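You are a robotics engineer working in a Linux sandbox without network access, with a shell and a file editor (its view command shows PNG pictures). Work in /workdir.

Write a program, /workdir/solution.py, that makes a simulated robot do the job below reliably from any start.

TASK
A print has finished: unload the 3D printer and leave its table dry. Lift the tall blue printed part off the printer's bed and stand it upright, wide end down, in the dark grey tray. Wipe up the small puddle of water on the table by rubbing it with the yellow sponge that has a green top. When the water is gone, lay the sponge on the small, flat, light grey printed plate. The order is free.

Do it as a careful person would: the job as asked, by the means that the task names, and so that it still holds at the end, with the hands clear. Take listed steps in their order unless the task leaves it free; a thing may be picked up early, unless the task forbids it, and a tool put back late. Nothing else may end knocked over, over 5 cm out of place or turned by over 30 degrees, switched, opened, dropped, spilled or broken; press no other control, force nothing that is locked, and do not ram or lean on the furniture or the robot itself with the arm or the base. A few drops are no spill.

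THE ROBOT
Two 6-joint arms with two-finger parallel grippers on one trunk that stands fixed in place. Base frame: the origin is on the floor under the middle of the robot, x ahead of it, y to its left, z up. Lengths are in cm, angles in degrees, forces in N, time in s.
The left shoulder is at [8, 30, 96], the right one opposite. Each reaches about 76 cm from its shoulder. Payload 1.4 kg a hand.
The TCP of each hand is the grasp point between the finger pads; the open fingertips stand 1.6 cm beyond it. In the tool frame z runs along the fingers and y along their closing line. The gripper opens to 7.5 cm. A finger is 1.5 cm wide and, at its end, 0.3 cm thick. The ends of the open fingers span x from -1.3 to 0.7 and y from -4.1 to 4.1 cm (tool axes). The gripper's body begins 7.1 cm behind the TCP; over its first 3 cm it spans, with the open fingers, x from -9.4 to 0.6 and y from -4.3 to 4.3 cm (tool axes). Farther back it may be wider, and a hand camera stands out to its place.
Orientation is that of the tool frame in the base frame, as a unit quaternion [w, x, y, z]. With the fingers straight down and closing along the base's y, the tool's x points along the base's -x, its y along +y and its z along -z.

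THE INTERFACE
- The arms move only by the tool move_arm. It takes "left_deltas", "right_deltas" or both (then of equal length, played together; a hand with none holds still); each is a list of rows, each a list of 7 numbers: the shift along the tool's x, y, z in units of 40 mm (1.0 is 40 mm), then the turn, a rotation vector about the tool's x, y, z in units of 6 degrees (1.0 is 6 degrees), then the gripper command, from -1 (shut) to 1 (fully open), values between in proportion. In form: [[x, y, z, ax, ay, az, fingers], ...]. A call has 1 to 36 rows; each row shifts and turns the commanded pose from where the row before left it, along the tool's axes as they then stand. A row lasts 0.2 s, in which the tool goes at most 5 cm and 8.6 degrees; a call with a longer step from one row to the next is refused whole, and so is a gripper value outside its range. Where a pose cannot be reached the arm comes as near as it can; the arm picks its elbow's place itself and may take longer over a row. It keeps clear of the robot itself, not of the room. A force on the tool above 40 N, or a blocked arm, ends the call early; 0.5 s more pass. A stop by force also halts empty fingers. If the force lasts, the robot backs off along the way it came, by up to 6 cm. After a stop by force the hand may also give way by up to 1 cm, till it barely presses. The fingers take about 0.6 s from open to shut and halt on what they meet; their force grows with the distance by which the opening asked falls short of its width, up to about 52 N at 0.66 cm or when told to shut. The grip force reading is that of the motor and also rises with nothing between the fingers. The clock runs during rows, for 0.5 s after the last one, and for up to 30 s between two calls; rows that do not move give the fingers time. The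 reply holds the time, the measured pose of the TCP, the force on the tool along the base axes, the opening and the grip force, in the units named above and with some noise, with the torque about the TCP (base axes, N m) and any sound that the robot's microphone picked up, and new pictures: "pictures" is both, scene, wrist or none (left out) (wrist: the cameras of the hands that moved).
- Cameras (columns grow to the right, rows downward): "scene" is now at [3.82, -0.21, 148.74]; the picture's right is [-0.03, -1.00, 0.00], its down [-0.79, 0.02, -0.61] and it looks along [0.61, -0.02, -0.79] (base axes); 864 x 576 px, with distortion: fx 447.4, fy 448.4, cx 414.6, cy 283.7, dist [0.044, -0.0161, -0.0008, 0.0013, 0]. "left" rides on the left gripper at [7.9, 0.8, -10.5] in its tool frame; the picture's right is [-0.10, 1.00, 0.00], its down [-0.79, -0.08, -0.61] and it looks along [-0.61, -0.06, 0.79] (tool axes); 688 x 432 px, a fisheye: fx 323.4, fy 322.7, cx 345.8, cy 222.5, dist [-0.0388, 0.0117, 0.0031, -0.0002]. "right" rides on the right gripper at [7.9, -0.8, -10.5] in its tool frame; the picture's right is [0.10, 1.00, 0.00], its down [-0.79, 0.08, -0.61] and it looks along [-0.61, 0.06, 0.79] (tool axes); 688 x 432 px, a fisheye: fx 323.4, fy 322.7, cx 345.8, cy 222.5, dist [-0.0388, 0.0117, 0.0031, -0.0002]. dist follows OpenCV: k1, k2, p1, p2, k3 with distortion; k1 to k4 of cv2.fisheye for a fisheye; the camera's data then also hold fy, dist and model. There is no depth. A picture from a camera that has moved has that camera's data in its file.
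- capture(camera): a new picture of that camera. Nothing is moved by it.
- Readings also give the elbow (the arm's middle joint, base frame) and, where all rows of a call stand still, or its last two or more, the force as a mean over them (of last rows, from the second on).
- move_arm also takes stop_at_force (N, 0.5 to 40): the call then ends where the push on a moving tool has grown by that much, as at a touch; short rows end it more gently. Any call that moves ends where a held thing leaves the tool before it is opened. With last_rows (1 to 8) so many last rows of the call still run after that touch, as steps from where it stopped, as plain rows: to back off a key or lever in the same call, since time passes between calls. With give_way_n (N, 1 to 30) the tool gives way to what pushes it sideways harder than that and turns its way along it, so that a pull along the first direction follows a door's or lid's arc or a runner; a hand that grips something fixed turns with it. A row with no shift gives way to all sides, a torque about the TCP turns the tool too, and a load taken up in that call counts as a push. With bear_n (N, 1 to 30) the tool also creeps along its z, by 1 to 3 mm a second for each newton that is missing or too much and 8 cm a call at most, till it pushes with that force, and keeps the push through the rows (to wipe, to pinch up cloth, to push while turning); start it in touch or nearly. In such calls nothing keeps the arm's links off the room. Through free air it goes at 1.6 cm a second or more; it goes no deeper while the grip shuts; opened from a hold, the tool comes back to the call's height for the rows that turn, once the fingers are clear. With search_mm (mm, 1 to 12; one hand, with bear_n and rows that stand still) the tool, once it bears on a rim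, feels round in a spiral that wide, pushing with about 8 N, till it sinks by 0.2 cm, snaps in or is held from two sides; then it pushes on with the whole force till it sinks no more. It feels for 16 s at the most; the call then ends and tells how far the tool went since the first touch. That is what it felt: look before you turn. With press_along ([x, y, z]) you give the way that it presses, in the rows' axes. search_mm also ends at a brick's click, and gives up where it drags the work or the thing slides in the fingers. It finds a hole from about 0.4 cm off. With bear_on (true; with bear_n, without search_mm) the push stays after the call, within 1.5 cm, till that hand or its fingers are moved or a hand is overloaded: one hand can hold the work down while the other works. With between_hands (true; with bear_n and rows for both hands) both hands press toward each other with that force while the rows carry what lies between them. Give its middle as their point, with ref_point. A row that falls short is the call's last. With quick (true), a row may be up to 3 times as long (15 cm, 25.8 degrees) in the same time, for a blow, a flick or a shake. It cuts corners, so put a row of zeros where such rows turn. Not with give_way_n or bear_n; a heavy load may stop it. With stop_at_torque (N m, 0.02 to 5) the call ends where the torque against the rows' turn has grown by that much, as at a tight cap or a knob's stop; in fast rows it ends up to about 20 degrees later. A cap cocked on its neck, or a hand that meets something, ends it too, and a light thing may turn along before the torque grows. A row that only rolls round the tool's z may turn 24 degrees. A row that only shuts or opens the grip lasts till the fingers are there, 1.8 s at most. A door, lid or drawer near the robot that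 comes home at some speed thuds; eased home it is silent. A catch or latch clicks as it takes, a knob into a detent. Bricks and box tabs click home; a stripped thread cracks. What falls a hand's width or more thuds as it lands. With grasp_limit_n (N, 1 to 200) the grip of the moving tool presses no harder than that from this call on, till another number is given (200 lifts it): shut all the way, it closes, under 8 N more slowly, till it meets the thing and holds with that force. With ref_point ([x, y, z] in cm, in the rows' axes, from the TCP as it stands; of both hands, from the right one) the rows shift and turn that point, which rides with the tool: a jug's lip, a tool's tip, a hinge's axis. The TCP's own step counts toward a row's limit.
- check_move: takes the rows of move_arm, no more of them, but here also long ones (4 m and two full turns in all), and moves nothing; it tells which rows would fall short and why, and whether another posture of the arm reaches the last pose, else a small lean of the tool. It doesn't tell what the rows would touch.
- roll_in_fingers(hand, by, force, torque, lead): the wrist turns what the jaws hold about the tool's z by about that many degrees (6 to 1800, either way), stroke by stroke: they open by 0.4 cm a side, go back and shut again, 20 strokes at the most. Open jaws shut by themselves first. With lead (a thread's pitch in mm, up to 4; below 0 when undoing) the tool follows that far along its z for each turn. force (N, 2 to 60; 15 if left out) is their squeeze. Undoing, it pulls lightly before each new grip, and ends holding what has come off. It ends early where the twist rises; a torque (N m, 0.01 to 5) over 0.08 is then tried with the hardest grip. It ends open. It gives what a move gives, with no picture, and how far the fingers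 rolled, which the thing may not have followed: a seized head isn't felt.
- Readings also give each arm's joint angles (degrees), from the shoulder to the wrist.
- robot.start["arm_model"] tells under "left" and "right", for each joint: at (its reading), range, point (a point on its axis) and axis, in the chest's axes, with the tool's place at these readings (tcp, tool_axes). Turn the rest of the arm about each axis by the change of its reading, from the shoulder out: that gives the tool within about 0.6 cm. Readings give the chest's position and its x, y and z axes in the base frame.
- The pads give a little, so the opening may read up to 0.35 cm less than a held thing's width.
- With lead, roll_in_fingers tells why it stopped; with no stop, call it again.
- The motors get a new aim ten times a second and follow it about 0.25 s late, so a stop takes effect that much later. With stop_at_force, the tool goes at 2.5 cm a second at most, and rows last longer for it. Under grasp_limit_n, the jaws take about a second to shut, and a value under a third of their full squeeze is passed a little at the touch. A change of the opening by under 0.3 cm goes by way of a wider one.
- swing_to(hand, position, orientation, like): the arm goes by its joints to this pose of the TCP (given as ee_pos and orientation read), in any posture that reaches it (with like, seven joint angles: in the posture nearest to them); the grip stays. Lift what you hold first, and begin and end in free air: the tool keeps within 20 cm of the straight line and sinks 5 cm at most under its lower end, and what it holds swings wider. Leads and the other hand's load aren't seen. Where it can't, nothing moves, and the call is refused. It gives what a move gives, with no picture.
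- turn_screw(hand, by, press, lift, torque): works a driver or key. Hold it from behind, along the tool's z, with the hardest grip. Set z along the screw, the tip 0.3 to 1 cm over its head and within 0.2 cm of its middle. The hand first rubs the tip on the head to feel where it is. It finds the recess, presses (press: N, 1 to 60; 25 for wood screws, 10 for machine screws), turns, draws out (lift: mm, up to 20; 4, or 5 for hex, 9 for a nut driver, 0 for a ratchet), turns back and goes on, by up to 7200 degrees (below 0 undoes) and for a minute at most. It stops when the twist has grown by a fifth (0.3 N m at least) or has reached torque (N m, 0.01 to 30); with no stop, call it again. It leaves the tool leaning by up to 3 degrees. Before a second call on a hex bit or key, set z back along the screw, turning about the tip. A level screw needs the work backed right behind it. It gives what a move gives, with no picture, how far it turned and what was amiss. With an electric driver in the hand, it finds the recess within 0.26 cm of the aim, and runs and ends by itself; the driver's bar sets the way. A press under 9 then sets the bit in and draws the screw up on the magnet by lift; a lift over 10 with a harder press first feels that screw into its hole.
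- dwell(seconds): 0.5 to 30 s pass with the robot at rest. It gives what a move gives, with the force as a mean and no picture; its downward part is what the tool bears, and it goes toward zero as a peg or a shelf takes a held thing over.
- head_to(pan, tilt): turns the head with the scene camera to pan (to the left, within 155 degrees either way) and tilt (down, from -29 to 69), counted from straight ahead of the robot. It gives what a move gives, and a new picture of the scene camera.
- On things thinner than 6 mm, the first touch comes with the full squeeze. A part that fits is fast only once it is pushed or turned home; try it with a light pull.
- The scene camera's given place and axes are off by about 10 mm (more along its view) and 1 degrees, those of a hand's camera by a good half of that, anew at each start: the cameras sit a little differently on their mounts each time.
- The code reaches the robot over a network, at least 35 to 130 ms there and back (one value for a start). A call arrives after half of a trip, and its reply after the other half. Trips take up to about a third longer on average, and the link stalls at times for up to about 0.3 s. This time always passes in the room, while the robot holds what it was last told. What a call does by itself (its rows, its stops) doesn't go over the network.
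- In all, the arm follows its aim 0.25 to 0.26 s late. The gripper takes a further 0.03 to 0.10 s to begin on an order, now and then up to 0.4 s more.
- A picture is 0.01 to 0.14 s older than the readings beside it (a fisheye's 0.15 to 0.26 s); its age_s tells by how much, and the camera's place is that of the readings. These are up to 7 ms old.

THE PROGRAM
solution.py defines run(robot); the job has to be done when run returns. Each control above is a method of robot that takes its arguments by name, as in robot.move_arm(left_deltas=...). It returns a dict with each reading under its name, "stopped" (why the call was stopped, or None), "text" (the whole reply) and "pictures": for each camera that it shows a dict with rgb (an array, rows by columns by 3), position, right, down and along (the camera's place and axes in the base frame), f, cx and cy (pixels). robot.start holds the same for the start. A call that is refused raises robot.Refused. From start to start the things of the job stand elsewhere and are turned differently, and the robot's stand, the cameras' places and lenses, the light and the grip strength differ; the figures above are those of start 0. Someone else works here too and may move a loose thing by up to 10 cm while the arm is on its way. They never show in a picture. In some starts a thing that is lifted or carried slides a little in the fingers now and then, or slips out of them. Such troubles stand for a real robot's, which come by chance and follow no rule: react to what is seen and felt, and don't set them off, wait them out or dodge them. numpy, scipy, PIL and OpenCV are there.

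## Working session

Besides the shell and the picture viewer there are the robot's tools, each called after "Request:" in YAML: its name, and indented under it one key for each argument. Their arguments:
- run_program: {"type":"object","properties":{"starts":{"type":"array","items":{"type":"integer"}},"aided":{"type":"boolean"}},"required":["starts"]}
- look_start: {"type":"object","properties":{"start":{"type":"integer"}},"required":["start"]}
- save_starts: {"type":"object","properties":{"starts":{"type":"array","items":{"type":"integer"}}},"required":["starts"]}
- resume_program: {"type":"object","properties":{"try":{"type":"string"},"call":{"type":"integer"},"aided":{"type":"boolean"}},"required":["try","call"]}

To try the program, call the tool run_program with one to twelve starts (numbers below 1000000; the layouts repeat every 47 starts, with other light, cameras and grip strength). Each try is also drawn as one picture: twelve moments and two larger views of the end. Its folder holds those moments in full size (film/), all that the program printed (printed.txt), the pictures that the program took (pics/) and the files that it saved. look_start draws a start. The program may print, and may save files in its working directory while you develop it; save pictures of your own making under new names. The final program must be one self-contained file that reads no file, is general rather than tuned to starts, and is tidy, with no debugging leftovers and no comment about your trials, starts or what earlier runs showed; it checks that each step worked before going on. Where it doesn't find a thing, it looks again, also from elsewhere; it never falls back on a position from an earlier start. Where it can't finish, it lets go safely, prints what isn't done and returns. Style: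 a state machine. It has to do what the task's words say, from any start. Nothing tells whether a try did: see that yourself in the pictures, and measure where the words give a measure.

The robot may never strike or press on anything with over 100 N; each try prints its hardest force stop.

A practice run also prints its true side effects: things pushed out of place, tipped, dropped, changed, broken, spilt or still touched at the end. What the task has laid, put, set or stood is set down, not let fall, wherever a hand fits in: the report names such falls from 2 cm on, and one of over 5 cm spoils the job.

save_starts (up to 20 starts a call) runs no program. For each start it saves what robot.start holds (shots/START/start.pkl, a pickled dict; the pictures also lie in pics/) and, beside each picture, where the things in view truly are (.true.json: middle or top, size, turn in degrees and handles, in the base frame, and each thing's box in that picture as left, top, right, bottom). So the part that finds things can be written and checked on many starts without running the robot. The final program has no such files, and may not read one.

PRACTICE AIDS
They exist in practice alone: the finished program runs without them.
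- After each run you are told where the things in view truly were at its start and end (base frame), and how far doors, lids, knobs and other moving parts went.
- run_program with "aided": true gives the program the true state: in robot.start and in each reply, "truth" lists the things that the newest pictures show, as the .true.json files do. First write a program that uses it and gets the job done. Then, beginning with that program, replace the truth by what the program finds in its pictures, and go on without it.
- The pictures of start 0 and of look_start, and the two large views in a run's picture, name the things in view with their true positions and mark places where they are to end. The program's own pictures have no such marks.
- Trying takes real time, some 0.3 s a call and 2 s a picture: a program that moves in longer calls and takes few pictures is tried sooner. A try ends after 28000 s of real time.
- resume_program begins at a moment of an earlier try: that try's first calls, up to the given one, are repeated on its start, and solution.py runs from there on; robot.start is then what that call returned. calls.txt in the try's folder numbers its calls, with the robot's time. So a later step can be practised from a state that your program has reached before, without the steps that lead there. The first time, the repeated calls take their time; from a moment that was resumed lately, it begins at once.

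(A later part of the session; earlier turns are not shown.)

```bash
        p = bf(view, shape, colour, guesses, *a, **k)
        t = _TRUTH.get(_NAMES[shape.name])
        tt = f" truth {t['centre']} {t.get('yaw', '')} {t.get('tilt', '')}" if t else ''
        if p is None: print(f"    fit {shape.name} {'hand' if view.fisheye else 'head'}: NONE of {len(guesses)}{tt}")
        else:
            sc = agreement(view, shape, colour, p)
            print(f"    fit {shape.name} {'hand' if view.fisheye else 'head'}: mid {p.place([0, 0, shape.size[2] / 2])} yaw {p.yaw:.0f} tilt {rotvec(swing(UP, p.axes[:, 2]))[:2].round(1)} agr {sc[0]:.2f}/{sc[1]:.2f}{tt}")
        _LOG[-1][1].setdefault('fits', []).append((shape.name, view.fisheye, None if p is None else (p.at, p.axes), (view.pose.at, view.pose.axes), np.packbits(view.clear), [(q.at, q.axes) for q in guesses]))
        return p
    g['best_fit'] = best_fit_logged
    for st in State:
        if hasattr(Job, st.name.lower()):
            def mk(f, n):
                def h(self):
                    _STATE[0] = n; print('==', n)
                    out = f(self)
                    if n == 'PREPARE': print('    corr', [a.pose.axes.T @ a.look().given.axes @ a.camera_correction.at for a in self.arms] if 0 else [a.camera_correction.at for a in self.arms])
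                    if n in ('SURVEY', 'CHECK_WATER'): print('    water', None if self.water is None else (self.water.mean(0), len(self.water) * CELL ** 2), self.undone if n == 'SURVEY' else '', 'headcorr', self.head.correction.at, rotvec(self.head.correction.axes))
                    if self.held is not None and n not in ('SURVEY', 'RECOVER'): print(f'    held at {self.held.at} lean {lean_of(self.held.axes[:, 2]):.1f}')
                    return out
                return h
            setattr(Job, st.name.lower(), mk(getattr(Job, st.name.lower()), st.name))


_wrap()
_run = run


def run(robot):
    try:
        _run(_Proxy(robot))
    except Exception:
        _tb.print_exc(); print(_tb.format_exc())
    finally:
        _pickle.dump(_LOG, open('log.pkl', 'wb'))
EOF
cat > build.sh <<'EOF'
#!/bin/bash
cd /workdir/dev
cat p1_vision.py p2_robot.py p3_job.py > sol.py
if [ "$1" = final ]; then cp sol.py ../solution.py; else cat sol.py harness.py > ../solution.py; fi
python3 -c "import sol" && wc -l ../solution.py
EOF
chmod +x build.sh; ./build.sh
cat > t7.py <<'EOF'
from sol import *
from kin import Kin,start,truth
from t1 import ids,tyaw
import time
np.set_printoptions(precision=2,suppress=True,linewidth=200)
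class R: pass
r=R();r.start=start(0)
L,A=Arm(r,'left'),Arm(r,'right');K=Kin(start(0),'right')
rng=np.random.default_rng(0);bad=0
for k in range(150):
    p=Pose(rng.uniform([25,-55,92],[70,10,110]),tool_axes(rng.uniform(-100,120),rng.uniform(0,95)))
    q,e=K.ik(p.at,p.axes);l=A.leeway(p)
    if (l>0.3 and e>0.1) or (l<-0.3 and e<0.05): print('mismatch',p.at,l,e,q)
for i in ids:
    T=truth(i);g=lambda n,z:Pose.upright(at_height(T[n]['centre'],z),tyaw(T[n]) if n!='blue printed part' else 0)
    th={PART:g('blue printed part',98.9),TRAY:g('finished parts tray',90),SPONGE:g('sponge',90),PLATE:g('grey printed plate',90)}
    t0=time.time()
    grip=plan_part_grip(L,th[PART]);held=grip.inverse()@th[PART]
    L.pose=grip;lf=plan_lift(L,5)
    sd=plan_set_down(L,held,th);pp=sd@held;cam=sd.place(HAND_CAMERA)
    edges=np.vstack([pose.place(shape.edges()) for shape,pose in th.items() if shape is not PART]);gap=min(np.linalg.norm(edges-cam,axis=1).min(),cam[2]-90)-1.9
    W=at_height(th[PART].at+[-23,-45.5,0],90)
    sg=plan_sponge_grip(A,th[SPONGE],[th[PLATE].at,W+2*towards(A.heading_to(W))]);hs=sg.inverse()@th[SPONGE]
    ly=plan_lay(A,hs,th[PLATE]);hd=lambda p:bearing(p.axes[:,1])-90
    hov=ly.shifted(8*UP-4*ly.axes[:,1]@turn(90*UP))
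    print(f"{i:2d} lean {lean_of(grip.axes[2]):.0f} lw {L.leeway(grip):.1f} lift {flat_distance(lf.at,grip.at):.1f}/{lean_of(lf.axes[2])-lean_of(grip.axes[2]):.0f} lw {L.leeway(lf):.1f} | set along {th[TRAY].local(pp.at)[0]:4.1f} tw {wrap(hd(sd)-L.heading_to(pp.at)):3.0f} tip {pp.tilt:2.0f} gap {gap:.1f} lw {L.leeway(sd):.1f} front {th[PART].at[0]-5.6-sd.at[0]:4.1f} | sp lean {lean_of(sg.axes[2]):.0f} skew {wrap(hd(sg)-th[SPONGE].yaw,180):3.0f} rel {wrap(hd(sg)-A.heading_to(sg.at)):3.0f} lw {A.leeway(sg):.1f} {A.leeway(sg.shifted(-12*sg.axes[:,2])):.1f} | lay skew {wrap(hd(ly)-th[PLATE].yaw,180):3.0f} lw {A.leeway(ly):.1f} {A.leeway(hov):.1f} {time.time()-t0:.1f}s")
EOF
python3 t7.py
```

```text
1167 ../solution.py
mismatch [ 28.32 -38.98 102.34] -4.9792850454755975 3.0270148811352716e-11 [-41.02 -82.89 173.78  -5.68  62.34   2.23]
mismatch [ 26.25 -11.71  95.96] -2.6138993894765985 5.858153441258171e-11 [ 59.22 -49.21 168.39 -12.22 121.26   9.  ]
 0 lean 79 lw 0.7 lift 2.1/0 lw 0.0 | set along  0.0 tw -20 tip  0 gap 2.2 lw 12.5 front 12.6 | sp lean 32 skew  -0 rel -24 lw 11.1 6.0 | lay skew   0 lw 10.3 6.5 0.1s
 1 lean 98 lw 0.7 lift 1.8/0 lw 0.6 | set along  0.0 tw -20 tip  6 gap 1.2 lw 7.8 front 11.9 | sp lean 36 skew   0 rel  18 lw 12.2 7.8 | lay skew  18 lw 4.0 -0.8 0.1s
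 2 lean 79 lw 0.7 lift 2.1/0 lw 0.0 | set along  0.0 tw  10 tip  0 gap 2.1 lw 11.7 front 12.8 | sp lean 34 skew   0 rel  37 lw 10.5 4.5 | lay skew -36 lw 3.2 2.5 0.1s
 3 lean 100 lw 0.7 lift 1.8/0 lw 0.8 | set along -1.5 tw -30 tip 12 gap 1.7 lw 4.8 front  8.6 | sp lean 34 skew   0 rel  17 lw 5.7 5.7 | lay skew -18 lw 3.8 1.4 0.1s
 4 lean 100 lw 0.7 lift 1.8/0 lw 0.8 | set along  3.0 tw -20 tip  9 gap 2.0 lw 7.3 front  9.5 | sp lean 34 skew   0 rel -10 lw 12.2 6.9 | lay skew   0 lw 8.9 5.2 0.1s
 5 lean 79 lw 0.7 lift 2.1/0 lw 0.0 | set along  0.0 tw   0 tip  0 gap 4.0 lw 11.7 front 11.8 | sp lean 32 skew   0 rel -62 lw 6.1 0.5 | lay skew   0 lw 7.5 4.4 0.1s
 6 lean 98 lw 0.7 lift 1.8/0 lw 0.6 | set along  0.0 tw  30 tip  6 gap 1.2 lw 9.1 front  8.5 | sp lean 46 skew   0 rel  67 lw 5.9 -0.7 | lay skew   0 lw 10.6 6.7 0.1s
 7 lean 80 lw 0.9 lift 2.1/0 lw 0.3 | set along  0.0 tw   0 tip  0 gap 3.8 lw 11.8 front 12.0 | sp lean 32 skew   0 rel -33 lw 9.8 5.3 | lay skew   0 lw 10.7 6.5 0.1s
 8 lean 80 lw 0.9 lift 2.1/0 lw 0.3 | set along  0.0 tw   0 tip  0 gap 3.0 lw 11.5 front 14.2 | sp lean 42 skew   0 rel -66 lw 6.0 -0.3 | lay skew   0 lw 8.6 3.8 0.1s
 9 lean 100 lw 0.7 lift 1.8/0 lw 0.8 | set along  0.0 tw  20 tip  3 gap 0.7 lw 6.8 front  8.5 | sp lean 46 skew -16 rel  63 lw 4.5 -0.5 | lay skew   0 lw 15.1 11.4 0.1s
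10 lean 98 lw 0.7 lift 1.8/0 lw 0.6 | set along -1.5 tw -10 tip 12 gap 1.6 lw 10.8 front  8.8 | sp lean 36 skew   8 rel -68 lw 6.1 0.0 | lay skew   0 lw 6.5 4.4 0.1s
12 lean 98 lw 0.7 lift 1.8/0 lw 0.6 | set along  0.0 tw  10 tip  6 gap 1.2 lw 9.2 front  6.7 | sp lean 36 skew   0 rel  -2 lw 12.5 8.5 | lay skew   0 lw 3.9 3.0 0.1s
13 lean 80 lw 0.9 lift 2.1/0 lw 0.3 | set along  0.0 tw   0 tip  0 gap 3.2 lw 12.1 front 10.0 | sp lean 32 skew   0 rel  42 lw 8.5 3.9 | lay skew   0 lw 4.3 -0.3 0.1s
14 lean 98 lw 0.7 lift 1.8/0 lw 0.6 | set along  0.0 tw  30 tip  6 gap 1.2 lw 9.1 front  8.5 | sp lean 36 skew   0 rel   6 lw 12.8 8.2 | lay skew   0 lw 10.2 6.9 0.1s
15 lean 80 lw 0.9 lift 2.1/0 lw 0.3 | set along  0.0 tw   0 tip  0 gap 2.4 lw 11.9 front 10.3 | sp lean 32 skew   0 rel   8 lw 11.8 6.6 | lay skew   0 lw 8.6 4.6 0.1s
16 lean 98 lw 0.7 lift 1.8/0 lw 0.6 | set along  0.0 tw  20 tip  6 gap 1.2 lw 9.5 front  8.0 | sp lean 36 skew   0 rel   9 lw 10.1 8.1 | lay skew  12 lw 4.6 -0.3 0.1s
17 lean 98 lw 0.7 lift 1.8/0 lw 0.6 | set along  0.0 tw  30 tip  6 gap 1.2 lw 9.2 front  9.8 | sp lean 36 skew   0 rel  13 lw 12.6 8.0 | lay skew   0 lw 8.2 5.3 0.1s
18 lean 100 lw 0.5 lift 1.8/0 lw 0.6 | set along  0.0 tw -30 tip  6 gap 1.0 lw 3.5 front 12.0 | sp lean 32 skew   0 rel  33 lw 10.5 5.2 | lay skew  12 lw 4.0 -0.6 0.1s
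19 lean 98 lw 0.7 lift 1.8/0 lw 0.6 | set along  0.0 tw  30 tip  3 gap 1.0 lw 6.9 front 13.4 | sp lean 36 skew  -0 rel -10 lw 10.8 8.1 | lay skew  -6 lw 3.9 1.1 0.1s
20 lean 98 lw 0.7 lift 1.8/0 lw 0.6 | set along -1.5 tw -20 tip 12 gap 1.7 lw 11.0 front 10.1 | sp lean 36 skew   0 rel   6 lw 9.3 8.1 | lay skew   0 lw 11.2 8.0 0.1s
21 lean 79 lw 0.7 lift 2.1/0 lw 0.0 | set along  0.0 tw   0 tip  0 gap 4.0 lw 11.8 front 12.1 | sp lean 32 skew   0 rel  51 lw 8.6 2.9 | lay skew -48 lw 3.3 1.9 0.1s
22 lean 82 lw 0.9 lift 0.9/4 lw 0.6 | set along  0.0 tw  30 tip  0 gap 2.4 lw 11.9 front 14.0 | sp lean 32 skew   0 rel  -9 lw 11.3 7.0 | lay skew   0 lw 11.0 7.0 0.1s
23 lean 82 lw 0.9 lift 0.9/4 lw 0.6 | set along  0.0 tw   0 tip  0 gap 2.7 lw 10.5 front 11.2 | sp lean 32 skew  -0 rel -48 lw 8.7 3.4 | lay skew   0 lw 7.0 3.2 0.1s
24 lean 100 lw 0.7 lift 1.8/0 lw 0.8 | set along  1.5 tw  10 tip 12 gap 1.6 lw 5.2 front  8.2 | sp lean 34 skew   0 rel  14 lw 11.3 7.4 | lay skew   0 lw 5.6 2.4 0.1s
25 lean 79 lw 0.7 lift 2.1/0 lw 0.0 | set along  0.0 tw   0 tip  0 gap 3.9 lw 11.8 front 13.4 | sp lean 32 skew   0 rel -50 lw 8.8 2.9 | lay skew   0 lw 6.9 3.2 0.1s
26 lean 100 lw 0.7 lift 1.8/0 lw 0.8 | set along  0.0 tw  10 tip  3 gap 0.7 lw 8.1 front  7.7 | sp lean 34 skew   0 rel  12 lw 12.0 7.5 | lay skew -42 lw 4.0 1.8 0.1s
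27 lean 79 lw 0.7 lift 2.1/0 lw 0.0 | set along  0.0 tw -20 tip  0 gap 1.9 lw 12.2 front 13.8 | sp lean 32 skew  16 rel -65 lw 5.6 -0.2 | lay skew   0 lw 7.1 3.1 0.1s
28 lean 79 lw 0.7 lift 2.1/0 lw 0.0 | set along  0.0 tw -20 tip  0 gap 2.3 lw 12.0 front 13.9 | sp lean 32 skew   0 rel   8 lw 10.8 6.9 | lay skew   0 lw 3.5 1.6 0.1s
29 lean 79 lw 0.8 lift 2.1/0 lw 0.1 | set along  0.0 tw   0 tip  0 gap 3.1 lw 12.3 front 14.1 | sp lean 32 skew   0 rel -74 lw 5.6 -0.6 | lay skew  -0 lw 6.5 5.2 0.1s
30 lean 79 lw 0.8 lift 2.1/0 lw 0.1 | set along  0.0 tw   0 tip  0 gap 3.4 lw 12.3 front 13.9 | sp lean 32 skew   0 rel -23 lw 10.8 6.2 | lay skew  -6 lw 3.4 1.6 0.1s
31 lean 80 lw 0.9 lift 2.1/0 lw 0.3 | set along  0.0 tw   0 tip  0 gap 3.8 lw 11.8 front  9.3 | sp lean 32 skew   0 rel   3 lw 11.8 6.9 | lay skew   0 lw 4.0 -0.9 0.1s
32 lean 79 lw 0.7 lift 2.1/0 lw 0.0 | set along  0.0 tw   0 tip  0 gap 1.9 lw 11.8 front 13.0 | sp lean 32 skew   0 rel -49 lw 8.2 3.1 | lay skew -24 lw 3.7 2.6 0.1s
33 lean 83 lw 0.8 lift 1.2/4 lw 0.7 | set along  1.5 tw   0 tip  0 gap 2.2 lw 9.9 front 14.5 | sp lean 38 skew   0 rel -16 lw 13.1 8.3 | lay skew   0 lw 8.1 6.3 0.1s
34 lean 79 lw 0.7 lift 2.1/0 lw 0.0 | set along  0.0 tw   0 tip  0 gap 1.8 lw 12.1 front 11.6 | sp lean 32 skew   0 rel  57 lw 6.4 1.0 | lay skew  -0 lw 5.0 3.9 0.1s
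35 lean 79 lw 0.7 lift 2.1/0 lw 0.0 | set along  0.0 tw   0 tip  0 gap 4.0 lw 11.9 front  9.9 | sp lean 32 skew   0 rel -58 lw 6.2 0.8 | lay skew  -6 lw 4.2 -0.3 0.1s
36 lean 79 lw 0.7 lift 2.1/0 lw 0.0 | set along  0.0 tw   0 tip  0 gap 3.8 lw 11.6 front 14.2 | sp lean 36 skew  -8 rel  66 lw 5.8 -0.2 | lay skew  18 lw 3.6 1.3 0.1s
37 lean 98 lw 0.7 lift 1.8/0 lw 0.6 | set along  0.0 tw  30 tip  3 gap 1.0 lw 8.4 front 10.4 | sp lean 36 skew  -0 rel -49 lw 9.3 3.9 | lay skew  12 lw 4.2 -0.8 0.1s
38 lean 98 lw 0.7 lift 1.8/0 lw 0.6 | set along  0.0 tw  20 tip  6 gap 1.2 lw 9.2 front  8.5 | sp lean 44 skew   0 rel  64 lw 5.5 -0.4 | lay skew   6 lw 3.3 -2.5 0.1s
39 lean 100 lw 0.7 lift 1.8/0 lw 0.8 | set along  1.5 tw   0 tip 12 gap 1.6 lw 10.5 front  8.4 | sp lean 34 skew  -8 rel  65 lw 6.2 0.4 | lay skew   0 lw 8.5 4.4 0.1s
40 lean 79 lw 0.8 lift 2.1/0 lw 0.1 | set along  0.0 tw   0 tip  0 gap 3.8 lw 12.8 front 10.3 | sp lean 32 skew   0 rel  64 lw 6.2 0.5 | lay skew  12 lw 3.4 -2.2 0.1s
41 lean 98 lw 0.7 lift 1.8/0 lw 0.6 | set along  0.0 tw   0 tip  6 gap 1.2 lw 7.5 front 12.9 | sp lean 36 skew   0 rel  40 lw 10.7 5.1 | lay skew   0 lw 4.9 3.2 0.1s
42 lean 98 lw 0.7 lift 1.8/0 lw 0.6 | set along  0.0 tw  20 tip  6 gap 1.2 lw 9.0 front 11.5 | sp lean 36 skew   0 rel  67 lw 6.1 0.2 | lay skew   0 lw 4.8 3.7 0.1s
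43 lean 98 lw 0.7 lift 1.8/0 lw 0.6 | set along  1.5 tw  10 tip 12 gap 1.6 lw 10.3 front 10.0 | sp lean 36 skew   0 rel -51 lw 8.9 3.5 | lay skew -24 lw 3.7 2.7 0.1s
44 lean 79 lw 0.7 lift 2.1/0 lw 0.0 | set along  0.0 tw   0 tip  0 gap 4.0 lw 12.5 front  9.6 | sp lean 38 skew   0 rel   0 lw 11.0 7.1 | lay skew  60 lw 3.2 2.5 0.1s
45 lean 79 lw 0.7 lift 2.1/0 lw 0.0 | set along  0.0 tw   0 tip  0 gap 4.0 lw 11.6 front 12.2 | sp lean 32 skew   0 rel -29 lw 10.4 4.3 | lay skew   0 lw 7.9 4.4 0.1s
46 lean 79 lw 0.7 lift 2.1/0 lw 0.0 | set along  0.0 tw  10 tip  0 gap 1.8 lw 12.0 front 12.1 | sp lean 32 skew   0 rel -44 lw 8.4 3.7 | lay skew   0 lw 7.0 3.6 0.1s
```

Request:
run_program:
  starts: [0,1]
  aided: true

```text
start 0: the program ran to its end; ended at 160 s after 102 calls; force stops 0; side effects: none; picture: runs/007_start0/film.png
truly, at the start (base frame, cm): blue printed part middle [76.0, 33.9, 105.8], turned -90.0 degrees; finished parts tray middle [57.8, 9.9, 91.4], turned 7.0 degrees; sponge middle [41.1, -19.2, 91.6]; grey printed plate middle [36.7, -6.5, 90.7], turned 63.0 degrees; hex key middle [60.0, 44.0, 90.2], turned -78.0 degrees; bed cleaner spray trigger middle [60.5, -56.7, 108.0], turned to -0.0 degrees (shut 0.0, open 20.0); bed cleaner spray middle [62.0, -54.0, 101.2], turned 60.0 degrees; pliers middle [42.2, 69.9, 90.8], turned -90.0 degrees; heat key middle [70.4, 9.3, 103.0], slid to -0.0 (shut 0.0, open 0.3); print key middle [70.4, 9.3, 106.1], slid to -0.0 (shut 0.0, open 0.3)
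truly, at the end (base frame, cm): blue printed part middle [57.3, 9.0, 97.3], turned -145.0 degrees; finished parts tray middle [57.8, 9.9, 91.4], turned 7.0 degrees; sponge middle [36.8, -5.3, 93.0]; grey printed plate middle [36.7, -6.5, 90.7], turned 63.0 degrees; pliers middle [42.2, 69.9, 90.8], turned -90.0 degrees; bed cleaner spray trigger middle [60.5, -56.7, 108.0], turned to -0.0 degrees (shut 0.0, open 20.0); bed cleaner spray middle [62.0, -54.0, 101.2], turned 60.0 degrees; hex key middle [60.0, 44.0, 90.2], turned -78.0 degrees; printed gear middle [60.0, 70.0, 90.8], turned -90.0 degrees
truly, parts that move: bed cleaner spray trigger turns from 0 (shut) to 20 (open) degrees: -0 at the start, -0 to -0 on the way, -0 at the end; heat key slides from 0 (shut) to 3 (open) mm: -0 at the start, -0 to -0 on the way, -0 at the end; print key slides from 0 (shut) to 3 (open) mm: -0 at the start, -0 to -0 on the way, -0 at the end; bed key slides from 0 (shut) to 3 (open) mm: -0 at the start, -0 to -0 on the way, -0 at the end; printer power switch turns from -14 (shut) to 14 (open) degrees: 14 at the start, 14 to 14 on the way, 14 at the end; print bed slides from 0 (shut) to 170 (open) mm: 170 at the start, 170 to 170 on the way, 170 at the end; head cable chain slides from 0 (shut) to 55 (open) mm: 0 at the start, 0 to 0 on the way, 0 at the end; printer gantry slides from 0 (shut) to 168 (open) mm: 0 at the start, 0 to 0.1 on the way, 0.1 at the end
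.65 94.21] hd=63 lean=51.0 w=3.16 F=[-0.8, -0.2, 5.9]  
  #94 t=144.3 r n=4 d=0.0 at=[36.18 -6.67 94.06] hd=63 lean=51.1 w=4.24 F=[-1.2, 0.2, 4.5]  
  #95 t=145.9 r n=4 d=0.0 at=[35.85 -6.98 93.21] hd=63 lean=49.2 w=7.44 F=[0.1, 1.5, 1.0]  
  #96 t=147.4 r n=5 d=8.0 at=[ 32.83 -12.55  97.31] hd=63 lean=47.6 w=7.44 F=[0.0, 1.7, -2.4]  
    held at [2.2  0.21 4.02] lean 47.4
== SURVEY
  #97 t=148.6 r n=3 d=4.7 at=[ 32.87 -12.43 102.06] hd=63 lean=47.7 w=7.44 F=[-0.1, 0.4, -2.2]  
  #98 t=152.9 r n=18 d=37.5 at=[ 20.83 -55.85 102.95] hd=-59 lean=20.2 w=7.44 F=[-0.5, 1.2, -0.3]  
  #99 t=153.9 head_to {'pan': 0, 'tilt': 47}
    fit blue part head: mid [56.88  9.15 96.9 ] yaw -0 tilt [ 0. -0.] agr 0.87/1.00 truth [57.3, 9.0, 97.3] -145.0 0
    fit sponge head: mid [36.32 -5.56 91.6 ] yaw 62 tilt [-0.  0.] agr 0.75/1.00 truth [36.8, -5.3, 93.0]  
    fit tray head: mid [57.32 10.08 91.4 ] yaw 7 tilt [-0.  0.] agr 0.89/0.72 truth [57.8, 9.9, 91.4] 7.0 0
    fit plate head: NONE of 0 truth [36.7, -6.5, 90.7] 63.0 0
  #100 t=155.7 head_to {'pan': -22, 'tilt': 52}
    fit blue part head: mid [57.14  9.62 96.9 ] yaw -0 tilt [-0. -0.] agr 0.86/1.00 truth [57.3, 9.0, 97.3] -145.0 0
    fit sponge head: mid [36.77 -4.55 91.6 ] yaw 61 tilt [-0.  0.] agr 0.77/1.00 truth [36.8, -5.3, 93.0]  
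    fit tray head: mid [57.49 10.6  91.4 ] yaw 7 tilt [-0.  0.] agr 0.89/0.73 truth [57.8, 9.9, 91.4] 7.0 0
    fit plate head: NONE of 2 truth [36.7, -6.5, 90.7] 63.0 0
  #101 t=157.9 head_to {'pan': 22, 'tilt': 42}
    fit blue part head: mid [56.87  8.66 96.9 ] yaw -0 tilt [ 0. -0.] agr 0.89/1.00 truth [57.3, 9.0, 97.3] -145.0 0
    fit sponge head: mid [36.35 -6.2  91.6 ] yaw 62 tilt [ 0. -0.] agr 0.78/1.00 truth [36.8, -5.3, 93.0]  
    fit tray head: mid [57.31  9.53 91.4 ] yaw 7 tilt [-0.  0.] agr 0.89/0.73 truth [57.8, 9.9, 91.4] 7.0 0
    fit plate head: NONE of 0 truth [36.7, -6.5, 90.7] 63.0 0
  #102 t=159.7 head_to {'pan': 0, 'tilt': 62}
    fit blue part head: mid [57.34  9.18 96.9 ] yaw -0 tilt [0. 0.] agr 0.87/1.00 truth [57.3, 9.0, 97.3] -145.0 0
    fit sponge head: mid [37.11 -5.51 91.6 ] yaw 55 tilt [-0. -0.] agr 0.80/1.00 truth [36.8, -5.3, 93.0]  
    fit tray head: mid [57.67 10.1  91.4 ] yaw 7 tilt [-0.  0.] agr 0.90/0.72 truth [57.8, 9.9, 91.4] 7.0 0
    fit plate head: NONE of 2 truth [36.7, -6.5, 90.7] 63.0 0
    water None ['the sponge does not lie on the plate'] headcorr [-0.58  0.32  1.77] [-0.3  -0.77  0.22]
Not done: the sponge does not lie on the plate.

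start 1: the program ran to its end; ended at 172 s after 106 calls; force stops 0; side effects: none; picture: runs/007_start1/film.png
truly, at the start (base frame, cm): blue printed part middle [81.0, 28.9, 105.8], turned -90.0 degrees; finished parts tray middle [62.5, 18.6, 91.4], turned 62.0 degrees; sponge middle [47.6, -24.7, 91.6]; grey printed plate middle [40.7, -4.8, 90.7], turned 125.0 degrees; hex key middle [65.0, 39.0, 90.2], turned -78.0 degrees; scrap tub middle [68.0, -32.0, 93.5], turned -90.0 degrees; pliers middle [47.2, 64.9, 90.8], turned -90.0 degrees
truly, at the end (base frame, cm): blue printed part middle [65.0, 17.4, 97.3], turned -122.0 degrees; finished parts tray middle [62.5, 18.6, 91.4], turned 62.0 degrees; sponge middle [41.7, -5.4, 93.0]; grey printed plate middle [40.5, -4.9, 90.7], turned 124.0 degrees; pliers middle [47.2, 64.9, 90.8], turned -90.0 degrees
truly, parts that move: bed cleaner spray trigger turns from 0 (shut) to 20 (open) degrees: -0 at the start, -0 to -0 on the way, -0 at the end; print bed slides from 0 (shut) to 170 (open) mm: 170 at the start, 170 to 170 on the way, 170 at the end; head cable chain slides from 0 (shut) to 55 (open) mm: 0 at the start, 0 to 0 on the way, 0 at the end; print key slides from 0 (shut) to 3 (open) mm: -0 at the start, -0 to -0 on the way, -0 at the end; heat key slides from 0 (shut) to 3 (open) mm: -0 at the start, -0 to -0 on the way, -0 at the end; bed key slides from 0 (shut) to 3 (open) mm: -0 at the start, -0 to -0 on the way, -0 at the end; printer power switch turns from -14 (shut) to 14 (open) degrees: 14 at the start, 14 to 14 on the way, 14 at the end; printer gantry slides from 0 (shut) to 168 (open) mm: 0 at the start, 0 to 0.1 on the way, 0.1 at the end
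F=[0.8, 2.1, 7.1]  
  #98 t=155.4 r n=4 d=0.0 at=[41.49 -4.31 93.99] hd=-36 lean=47.8 w=4.67 F=[0.9, 2.2, 6.3]  
  #99 t=157.0 r n=4 d=0.0 at=[41.31 -4.29 93.62] hd=-35 lean=47.0 w=7.47 F=[-0.4, 1.0, 3.8]  
  #100 t=158.6 r n=5 d=8.0 at=[36.38 -1.37 98.03] hd=-36 lean=46.3 w=7.47 F=[-2.9, -9.1, -2.2]  
    held at [ 1.95 -0.08  3.51] lean 44.8
== SURVEY
  #101 t=159.8 r n=3 d=4.0 at=[ 36.5   -1.39 100.87] hd=-35 lean=46.3 w=7.47 F=[-1.4, -4.2, -2.5]  
  #102 t=164.1 r n=18 d=56.3 at=[ 20.52 -55.69 102.65] hd=-60 lean=19.7 w=7.47 F=[-1.9, 5.1, -5.1]  
  #103 t=165.2 head_to {'pan': 0, 'tilt': 47}
    fit blue part head: mid [63.98 16.98 96.9 ] yaw -0 tilt [-0. -0.] agr 0.88/1.00 truth [65.0, 17.4, 97.3] -122.0 0
    fit sponge head: mid [41.94 -5.69 91.6 ] yaw 147 tilt [-0. -0.] agr 0.86/1.00 truth [41.7, -5.4, 93.0]  
    fit tray head: mid [61.59 18.14 91.4 ] yaw 61 tilt [-0.  0.] agr 0.83/0.79 truth [62.5, 18.6, 91.4] 62.0 0
    fit plate head: NONE of 2 truth [40.5, -4.9, 90.7] 124.0 0
  #104 t=167.2 head_to {'pan': -22, 'tilt': 52}
    fit blue part head: mid [63.5  17.09 96.9 ] yaw 0 tilt [-0. -0.] agr 0.88/1.00 truth [65.0, 17.4, 97.3] -122.0 0
    fit sponge head: mid [41.65 -5.37 91.6 ] yaw 148 tilt [ 0. -0.] agr 0.85/1.00 truth [41.7, -5.4, 93.0]  
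    fit tray head: mid [61.2  18.32 91.4 ] yaw 62 tilt [-0.  0.] agr 0.83/0.80 truth [62.5, 18.6, 91.4] 62.0 0
    fit plate head: NONE of 2 truth [40.5, -4.9, 90.7] 124.0 0
  #105 t=169.5 head_to {'pan': 22, 'tilt': 42}
    fit blue part head: mid [64.6  16.95 96.9 ] yaw -0 tilt [-0. -0.] agr 0.86/1.00 truth [65.0, 17.4, 97.3] -122.0 0
    fit sponge head: mid [42.33 -5.99 91.6 ] yaw 147 tilt [-0. -0.] agr 0.86/1.00 truth [41.7, -5.4, 93.0]  
    fit tray head: mid [62.14 18.06 91.4 ] yaw 62 tilt [-0.  0.] agr 0.85/0.79 truth [62.5, 18.6, 91.4] 62.0 0
    fit plate head: NONE of 2 truth [40.5, -4.9, 90.7] 124.0 0
  #106 t=171.5 head_to {'pan': 0, 'tilt': 62}
    fit blue part head: mid [63.8  17.25 96.9 ] yaw -0 tilt [-0. -0.] agr 0.87/1.00 truth [65.0, 17.4, 97.3] -122.0 0
    fit sponge head: mid [41.98 -5.46 91.6 ] yaw 148 tilt [-0. -0.] agr 0.85/1.00 truth [41.7, -5.4, 93.0]  
    fit tray head: mid [61.43 18.43 91.4 ] yaw 62 tilt [-0.  0.] agr 0.83/0.79 truth [62.5, 18.6, 91.4] 62.0 0
    fit plate head: NONE of 2 truth [40.5, -4.9, 90.7] 124.0 0
    water None ['the sponge does not lie on the plate'] headcorr [-0.11  0.26  0.02] [-0.42 -0.13 -0.91]
Not done: the sponge does not lie on the plate.
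```

View /workdir/runs/007_start0/film.png

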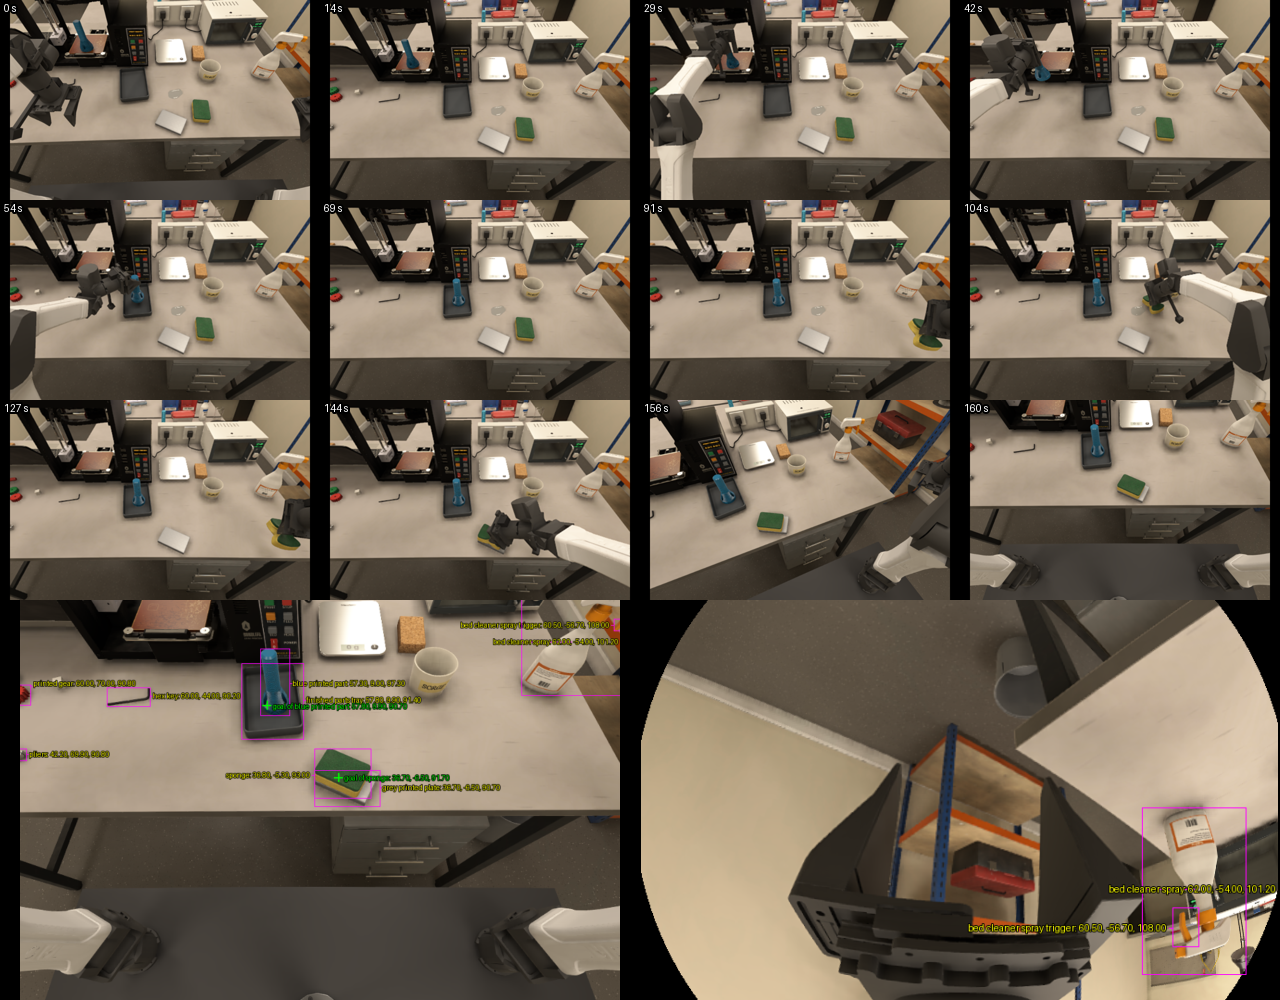

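```bash
cd /workdir; cut -c1-175 runs/007_start0/printed.txt | head -135
```

```text
== PREPARE
  #1 t=0.8 l n=1 d=0.0 at=[ 30.52  29.91 103.29] hd=-0 lean=0.0 w=7.52 F=[0.6, 0.3, 0.3] PIC 
  #2 t=2.2 l n=4 d=10.2 at=[ 29.    40.2  103.11] hd=0 lean=11.6 w=7.52 F=[0.7, 0.4, -0.1]  
  #3 t=3.0 l n=1 d=0.0 at=[ 29.    40.21 103.11] hd=0 lean=11.6 w=7.52 F=[1.8, 0.6, 1.5] PIC 
  #4 t=4.8 r n=6 d=17.3 at=[ 29.9  -29.92 102.92] hd=0 lean=11.7 w=7.52 F=[-1.7, -0.9, -0.9]  
  #5 t=5.6 r n=1 d=0.0 at=[ 29.9  -29.9  102.92] hd=1 lean=11.7 w=7.52 F=[0.5, -1.1, 0.7] PIC 
  #6 t=7.0 r n=4 d=10.1 at=[ 28.8  -39.95 103.03] hd=-1 lean=12.3 w=7.52 F=[-2.7, 2.0, -2.2]  
  #7 t=7.7 r n=1 d=0.0 at=[ 28.79 -39.96 103.03] hd=-1 lean=12.3 w=7.52 F=[-1.9, 2.1, -2.9] PIC 
    corr [array([ 0.08, -0.13,  0.46]), array([-0.56,  0.13, -0.77])]
== SURVEY
  #8 t=10.1 l n=9 d=16.9 at=[ 21.1   55.66 102.93] hd=59 lean=19.8 w=7.52 F=[-1.9, -4.7, -3.7]  
  #9 t=12.5 r n=9 d=17.1 at=[ 21.24 -55.71 102.83] hd=-59 lean=19.4 w=7.52 F=[-0.4, 4.2, -2.5]  
  #10 t=13.6 head_to {'pan': 0, 'tilt': 47}
    fit blue part head: mid [ 76.91  33.54 105.8 ] yaw -0 tilt [-0. -0.] agr 0.87/1.00 truth [76.0, 33.9, 105.8] -90.0 0
    fit sponge head: mid [ 40.44 -21.77  91.6 ] yaw 174 tilt [ 0. -0.] agr 0.80/1.00 truth [41.1, -19.2, 91.6]  
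    fit tray head: mid [57.92  8.7  91.4 ] yaw 7 tilt [-0. -0.] agr 0.89/1.00 truth [57.8, 9.9, 91.4] 7.0 0
    fit plate head: mid [36.03 -8.21 90.7 ] yaw 63 tilt [-0. -0.] agr 0.93/1.00 truth [36.7, -6.5, 90.7] 63.0 0
    water (array([ 51.92, -11.71,  90.  ]), 27.9375) ['the blue part does not stand in the tray', 'the table is still wet', 'the sponge does not lie on the plate'] headcorr [0
== GRASP_PART
  #11 t=16.6 l n=9 d=25.0 at=[ 34.35  33.19 103.28] hd=1 lean=40.3 w=7.52 F=[-0.4, 1.5, 1.6]  
  #12 t=18.9 l n=9 d=25.9 at=[ 59.25  32.51 109.26] hd=3 lean=81.1 w=7.52 F=[-3.4, 0.1, -0.2]  
  #13 t=19.7 l n=1 d=0.0 at=[ 59.26  32.51 109.3 ] hd=3 lean=81.2 w=7.52 F=[-3.6, 0.6, -1.5] PIC 
    fit blue part hand: mid [ 77.21  33.19 103.86] yaw 0 tilt [-2.8 -0.8] agr 0.86/1.00 truth [76.0, 33.9, 105.8] -90.0 0
  #14 t=23.1 l n=13 d=10.0 at=[ 69.55  33.12 108.92] hd=3 lean=81.2 w=7.52 F=[-4.3, -0.7, -1.7]  
  #15 t=24.1 l n=2 d=0.9 at=[ 69.42  33.09 108.56] hd=3 lean=80.3 w=7.52 F=[5.7, -0.2, 3.4]  
  #16 t=24.9 l n=1 d=0.5 at=[ 69.24  32.98 107.86] hd=3 lean=79.4 w=7.52 F=[3.4, 0.3, 2.1]  
  #17 t=25.6 l n=1 d=0.0 at=[ 69.24  32.99 107.84] hd=3 lean=79.4 w=7.52 F=[3.3, -1.2, 0.7] PIC 
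    fit blue part hand: mid [ 76.85  33.59 104.31] yaw -0 tilt [-2.7  0.6] agr 0.88/1.00 truth [76.0, 33.9, 105.8] -90.0 0
  #18 t=28.3 l n=10 d=7.7 at=[ 76.6   33.65 108.72] hd=3 lean=79.9 w=7.52 F=[-7.7, -0.9, -1.5]  
  #19 t=29.2 l n=1 d=0.0 at=[ 76.65  33.63 108.81] hd=3 lean=80.0 w=7.52 F=[2.6, -0.1, 1.2] PIC 
    fit blue part hand: mid [ 76.58  33.76 104.51] yaw -0 tilt [-2.9  1.5] agr 0.91/1.00 truth [76.0, 33.9, 105.8] -90.0 0
  #20 t=31.9 l n=8 d=0.0 at=[ 76.69  33.65 108.81] hd=3 lean=80.3 w=3.08 F=[3.5, 0.3, 2.5]  
    held at [11.08 -0.21  1.58] lean 82.0
== LIFT_PART
  #21 t=32.7 l n=1 d=0.0 at=[ 76.7   33.65 108.81] hd=3 lean=80.3 w=3.08 F=[2.4, -0.6, 2.6] PIC 
    fit blue part hand: mid [ 76.6   33.58 104.59] yaw -0 tilt [-1.1  2.5] agr 0.92/0.94 truth [76.1, 33.6, 105.9] -90.0 2
  #22 t=34.8 l n=7 d=5.1 at=[ 76.23  33.64 110.28] hd=3 lean=80.5 w=3.08 F=[1.9, 0.2, -1.7]  
  #23 t=35.6 l n=1 d=0.0 at=[ 76.23  33.64 110.3 ] hd=3 lean=80.5 w=3.08 F=[2.4, 0.0, -1.0] PIC 
    fit blue part hand: mid [ 76.16  33.58 106.14] yaw -1 tilt [-0.7  2.7] agr 0.92/0.94 truth [75.7, 33.7, 107.2] -90.0 2
  #24 t=36.8 l n=2 d=1.5 at=[ 76.09  33.68 112.42] hd=3 lean=82.8 w=3.08 F=[13.8, 1.0, 2.8]  
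  #25 t=37.5 l n=1 d=0.0 at=[ 76.1   33.68 112.39] hd=3 lean=82.8 w=3.08 F=[5.2, 1.7, 0.3] PIC 
    fit blue part hand: mid [ 76.19  33.64 108.22] yaw -1 tilt [-0.4  0.8] agr 0.93/0.95 truth [75.7, 33.7, 109.3] -90.0 3
  #26 t=39.8 l n=8 d=14.0 at=[ 62.09  33.02 112.54] hd=3 lean=83.4 w=3.08 F=[7.8, 0.1, 2.1]  
    held at [10.98 -0.09  1.37] lean 83.6
== SET_PART
  #27 t=40.6 l n=1 d=0.0 at=[ 62.09  33.01 112.52] hd=3 lean=83.3 w=3.08 F=[4.3, 0.7, 0.5] PIC 
    fit blue part hand: mid [ 62.12  32.94 108.26] yaw -0 tilt [0.2 4.4] agr 0.93/0.95 truth [61.5, 33.2, 109.6] -90.0 4
  #28 t=41.9 head_to {'pan': 0, 'tilt': 47}
    fit blue part head: mid [ 64.01  33.92 108.26] yaw -0 tilt [1.1 4.1] agr 0.85/0.33 truth [61.5, 33.2, 109.6] -90.0 4
    fit tray head: mid [56.86  8.44 91.4 ] yaw 7 tilt [-0. -0.] agr 0.91/1.00 truth [57.8, 9.9, 91.4] 7.0 0
  #29 t=43.3 l n=3 d=5.0 at=[ 61.87  32.99 108.6 ] hd=3 lean=84.3 w=3.08 F=[-1.3, 0.1, 0.8]  
  #30 t=46.9 l n=15 d=23.9 at=[ 56.53   9.21 106.05] hd=-52 lean=87.1 w=3.08 F=[-6.4, 1.8, -3.2]  
  #31 t=47.7 l n=1 d=0.0 at=[ 56.54   9.21 106.07] hd=-52 lean=87.0 w=3.08 F=[-4.7, 1.5, -0.7] PIC 
    fit blue part hand: mid [ 56.52   9.12 101.82] yaw -56 tilt [-1.1 -0.3] agr 0.90/0.94 truth [56.3, 9.3, 102.9] -150.0 6
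  #32 t=48.9 head_to {'pan': 0, 'tilt': 47}
    fit blue part head: mid [ 56.66   7.9  101.82] yaw -56 tilt [-2.3 -2.8] agr 0.85/0.65 truth [56.3, 9.3, 103.0] -150.0 6
    fit tray head: mid [56.75  9.62 91.4 ] yaw 7 tilt [-0. -0.] agr 0.87/0.72 truth [57.8, 9.9, 91.4] 7.0 0
  #33 t=50.1 l n=2 d=0.9 at=[ 56.94   9.24 105.64] hd=-52 lean=86.3 w=3.08 F=[-4.8, 1.4, -1.6]  
  #34 t=50.9 l n=1 d=0.5 at=[ 57.05   9.48 105.61] hd=-52 lean=86.4 w=3.08 F=[-0.3, 0.6, 0.9]  
  #35 t=51.6 l n=1 d=0.6 at=[ 56.94   9.46 105.17] hd=-52 lean=86.4 w=3.08 F=[-0.6, -0.3, 2.6]  
  #36 t=52.4 l n=1 d=0.6 at=[ 56.98   9.51 104.37] hd=-52 lean=86.2 w=3.08 F=[-2.0, -0.2, 1.0]  
  #37 t=53.1 l n=1 d=0.6 at=[ 57.     9.52 104.02] hd=-52 lean=86.2 w=3.08 F=[0.5, -0.2, 1.6]  
  #38 t=53.9 l n=1 d=0.6 at=[ 56.96   9.51 103.38] hd=-52 lean=86.2 w=3.08 F=[-0.3, 0.4, 2.8]  
  #39 t=54.7 l n=1 d=0.6 at=[ 57.01   9.51 102.63] hd=-52 lean=86.1 w=3.08 F=[-3.8, -0.9, 1.6]  
  #40 t=55.4 l n=1 d=0.6 at=[ 57.16   9.49 101.99] hd=-52 lean=86.2 w=3.08 F=[-0.2, -1.4, 1.9]  
  #41 t=56.2 l n=1 d=0.6 at=[ 57.15   9.49 101.32] hd=-52 lean=86.3 w=3.08 F=[0.7, -0.5, 2.8]  
  #42 t=57.0 l n=1 d=0.6 at=[ 57.24   9.44 101.15] hd=-52 lean=86.6 w=3.08 F=[-0.2, -0.8, 3.6]  
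  #43 t=57.7 l n=1 d=0.6 at=[ 57.42   9.45 101.19] hd=-52 lean=87.7 w=3.08 F=[3.6, -1.2, 2.0]  
  #44 t=59.3 l n=4 d=0.0 at=[ 57.42   9.44 101.14] hd=-52 lean=87.6 w=4.08 F=[-1.1, -0.3, 1.8]  
  #45 t=60.9 l n=4 d=0.0 at=[ 57.4    9.44 101.03] hd=-52 lean=87.5 w=7.48 F=[-1.0, 0.1, 1.7]  
  #46 t=63.0 l n=8 d=12.5 at=[ 50.93  18.12 106.48] hd=-52 lean=86.7 w=7.48 F=[4.2, 0.5, -0.1]  
  #47 t=65.8 l n=10 d=21.5 at=[ 33.77  33.02 102.76] hd=-1 lean=39.8 w=7.48 F=[-3.1, 0.5, -4.8]  
    held at [11.12 -0.07  0.78] lean 85.9
== SURVEY
  #48 t=68.3 l n=10 d=25.1 at=[ 20.7   55.57 103.22] hd=60 lean=20.5 w=7.48 F=[-2.2, -4.5, -3.8]  
  #49 t=69.4 head_to {'pan': 0, 'tilt': 47}
    fit blue part head: mid [56.73  8.77 96.9 ] yaw -0 tilt [-0.  0.] agr 0.82/1.00 truth [57.3, 9.0, 97.3] -145.0 0
    fit sponge head: mid [ 39.56 -20.69  91.6 ] yaw 175 tilt [-0. -0.] agr 0.82/1.00 truth [41.1, -19.2, 91.6]  
    fit tray head: mid [56.73  9.58 91.4 ] yaw 8 tilt [-0. -0.] agr 0.90/0.73 truth [57.8, 9.9, 91.4] 7.0 0
    fit plate head: mid [35.1  -7.31 90.7 ] yaw 63 tilt [0. 0.] agr 0.95/1.00 truth [36.7, -6.5, 90.7] 63.0 0
    water (array([ 50.77, -10.73,  90.  ]), 27.5625) ['the table is still wet', 'the sponge does not lie on the plate'] headcorr [-0.36  0.35 -0.03] [-0.43 -0.45 -0.09]
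== GRASP_SPONGE
  #50 t=72.9 r n=12 d=36.4 at=[ 33.08 -20.55 102.37] hd=-6 lean=31.2 w=7.52 F=[-4.4, -3.8, -3.1]  
  #51 t=73.7 r n=1 d=0.0 at=[ 33.13 -20.52 102.35] hd=-6 lean=31.2 w=7.52 F=[-2.1, -1.7, -1.2] PIC 
    fit sponge hand: mid [ 39.95 -19.09  91.77] yaw 174 tilt [2.3 5.4] agr 0.95/1.00 truth [41.1, -19.2, 91.6]  
  #52 t=76.2 r n=8 d=5.9 at=[ 36.93 -18.61  98.99] hd=-6 lean=32.5 w=7.52 F=[-0.3, -0.4, 2.0]  
  #53 t=77.2 r n=2 d=1.1 at=[ 36.76 -18.71  97.87] hd=-5 lean=32.2 w=7.52 F=[0.7, 1.1, 1.9]  
  #54 t=78.0 r n=1 d=0.0 at=[ 36.76 -18.72  97.86] hd=-6 lean=32.2 w=7.52 F=[-0.2, -0.2, 1.6] PIC 
    fit sponge hand: mid [ 40.39 -19.16  91.5 ] yaw 175 tilt [1.8 4.7] agr 0.94/1.00 truth [41.1, -19.2, 91.6]  
  #55 t=80.5 r n=8 d=6.3 at=[ 40.27 -19.15  92.89] hd=-6 lean=32.7 w=7.52 F=[-0.4, 0.8, 1.4]  
  #56 t=86.0 r n=8 d=0.0 at=[ 40.45 -19.14  92.84] hd=-6 lean=32.7 w=3.44 F=[-0.8, 0.2, 2.4]  
  #57 t=87.4 r n=4 d=6.0 at=[ 40.12 -19.29  97.62] hd=-6 lean=31.0 w=3.12 F=[-0.4, -0.4, -3.1]  
  #58 t=88.1 r n=1 d=0.0 at=[ 40.1  -19.23  97.74] hd=-5 lean=31.2 w=3.12 F=[0.6, 0.5, -1.1] PIC 
    fit sponge hand: mid [ 40.97 -19.09  95.43] yaw 178 tilt [2.2 3.4] agr 0.84/0.86 truth [40.9, -19.3, 96.1]  
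    held at [1.37 0.31 3.73] lean 34.7
== CHECK_WATER
  #59 t=89.4 r n=3 d=4.3 at=[ 40.15 -19.19 102.31] hd=-5 lean=31.8 w=3.12 F=[-2.4, -0.2, -2.5]  
  #60 t=91.4 r n=7 d=22.3 at=[ 32.4  -40.37 103.28] hd=-15 lean=34.6 w=3.12 F=[-0.1, 1.6, -0.3]  
  #61 t=92.2 r n=1 d=0.0 at=[ 32.39 -40.38 103.28] hd=-15 lean=34.6 w=3.12 F=[2.6, 0.1, 1.4] PIC 
    fit sponge hand: mid [ 33.49 -40.42 101.04] yaw 168 tilt [ 6.6 -3. ] agr 0.82/0.85 truth [33.1, -40.9, 101.6]  
  #62 t=93.3 head_to {'pan': 0, 'tilt': 47}
    fit blue part head: mid [56.89  9.14 96.9 ] yaw -0 tilt [ 0. -0.] agr 0.87/1.00 truth [57.3, 9.0, 97.3] -145.0 0
    fit tray head: mid [57.32 10.08 91.4 ] yaw 7 tilt [-0.  0.] agr 0.90/0.72 truth [57.8, 9.9, 91.4] 7.0 0
    fit plate head: mid [35.85 -6.45 90.7 ] yaw 63 tilt [0. 0.] agr 0.95/1.00 truth [36.7, -6.5, 90.7] 63.0 0
    water (array([51.19, -9.78, 90.  ]), 26.8125)  headcorr [-0.58  0.32  1.77] [-0.3  -0.77  0.22]
    held at [1.27 0.43 3.78] lean 33.5
== WIPE
  #63 t=96.3 r n=10 d=30.5 at=[ 52.95 -17.54 102.04] hd=24 lean=33.7 w=3.12 F=[-9.4, -1.4, -4.9]  
  #64 t=97.7 r n=4 d=5.7 at=[ 53.64 -17.4   96.77] hd=24 lean=33.7 w=3.12 F=[2.5, 1.0, 1.5]  
  #65 t=98.4 r n=1 d=0.6 at=[ 53.78 -17.36  96.39] hd=24 lean=34.0 w=3.12 F=[-0.3, -0.8, 1.7]  
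  #66 t=99.2 r n=1 d=0.6 at=[ 53.71 -17.35  95.64] hd=24 lean=33.8 w=3.12 F=[0.6, -0.1, 1.3]  
  #67 t=100.0 r n=1 d=0.6 at=[ 53.69 -17.34  94.99] hd=24 lean=34.0 w=3.12 F=[1.0, 0.2, 1.9]  
  #68 t=100.7 r n=1 d=0.6 at=[ 53.61 -17.37  94.25] hd=24 lean=33.7 w=3.12 F=[0.3, -0.2, 2.9]  
  #69 t=101.5 r n=1 d=0.6 at=[ 53.6  -17.36  93.75] hd=24 lean=33.8 w=3.12 F=[0.3, -0.1, 1.9]  
  #70 t=102.3 r n=1 d=0.6 at=[ 53.73 -17.31  93.39] hd=24 lean=34.1 w=3.12 F=[-2.8, -0.3, 0.7]  
  #71 t=103.0 r n=1 d=0.6 at=[ 53.88 -17.28  93.13] hd=24 lean=34.6 w=3.16 F=[1.6, 0.8, 3.7]  
  #72 t=103.8 r n=1 d=0.6 at=[ 54.   -17.21  92.92] hd=24 lean=35.0 w=3.16 F=[2.4, 0.5, 4.3]  
  #73 t=111.6 r n=36 d=5.3 at=[ 51.07 -11.83  92.9 ] hd=25 lean=37.2 w=3.16 F=[3.2, 4.1, 2.7]  
  #74 t=119.3 r n=36 d=2.7 at=[ 53.58 -12.97  92.94] hd=25 lean=37.2 w=3.16 F=[5.2, 4.7, 3.2]  
  #75 t=121.7 r n=9 d=9.6 at=[49.92 -6.28 92.93] hd=24 lean=36.8 w=3.16 F=[-2.0, -3.0, 0.9]  
  #76 t=123.3 r n=5 d=8.0 at=[49.18 -6.02 99.76] hd=24 lean=33.8 w=3.12 F=[-6.0, -3.4, -2.4]  
    held at [1.27 0.43 3.78] lean 33.5
== CHECK_WATER
  #77 t=124.2 r n=2 d=2.2 at=[ 49.01  -6.16 101.93] hd=24 lean=33.7 w=3.12 F=[-6.0, -4.5, -4.2]  
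  #78 t=127.2 r n=12 d=37.2 at=[ 32.68 -40.1  103.01] hd=-15 lean=33.2 w=3.12 F=[4.6, 0.2, 3.2]  
  #79 t=128.0 r n=1 d=0.0 at=[ 32.68 -40.11 103.  ] hd=-15 lean=33.2 w=3.12 F=[2.6, -0.1, 2.5] PIC 
    fit sponge hand: mid [ 33.73 -40.21 100.66] yaw 168 tilt [ 7.  -0.5] agr 0.82/0.86 truth [33.4, -40.6, 101.4]  
  #80 t=129.3 head_to {'pan': 0, 'tilt': 47}
    fit blue part head: mid [56.89  9.13 96.9 ] yaw -0 tilt [ 0. -0.] agr 0.87/1.00 truth [57.3, 9.0, 97.3] -145.0 0
    fit tray head: mid [57.31 10.09 91.4 ] yaw 7 tilt [-0.  0.] agr 0.90/0.72 truth [57.8, 9.9, 91.4] 7.0 0
    fit plate head: mid [35.85 -6.45 90.7 ] yaw 63 tilt [0. 0.] agr 0.95/1.00 truth [36.7, -6.5, 90.7] 63.0 0
    water None  headcorr [-0.58  0.32  1.77] [-0.3  -0.77  0.22]
    held at [1.31 0.38 3.83] lean 34.5
== LAY_SPONGE
  #81 t=132.6 r n=12 d=26.8 at=[ 33.23 -11.15 103.4 ] hd=62 lean=34.6 w=3.12 F=[-5.0, -3.5, -5.0]  
```

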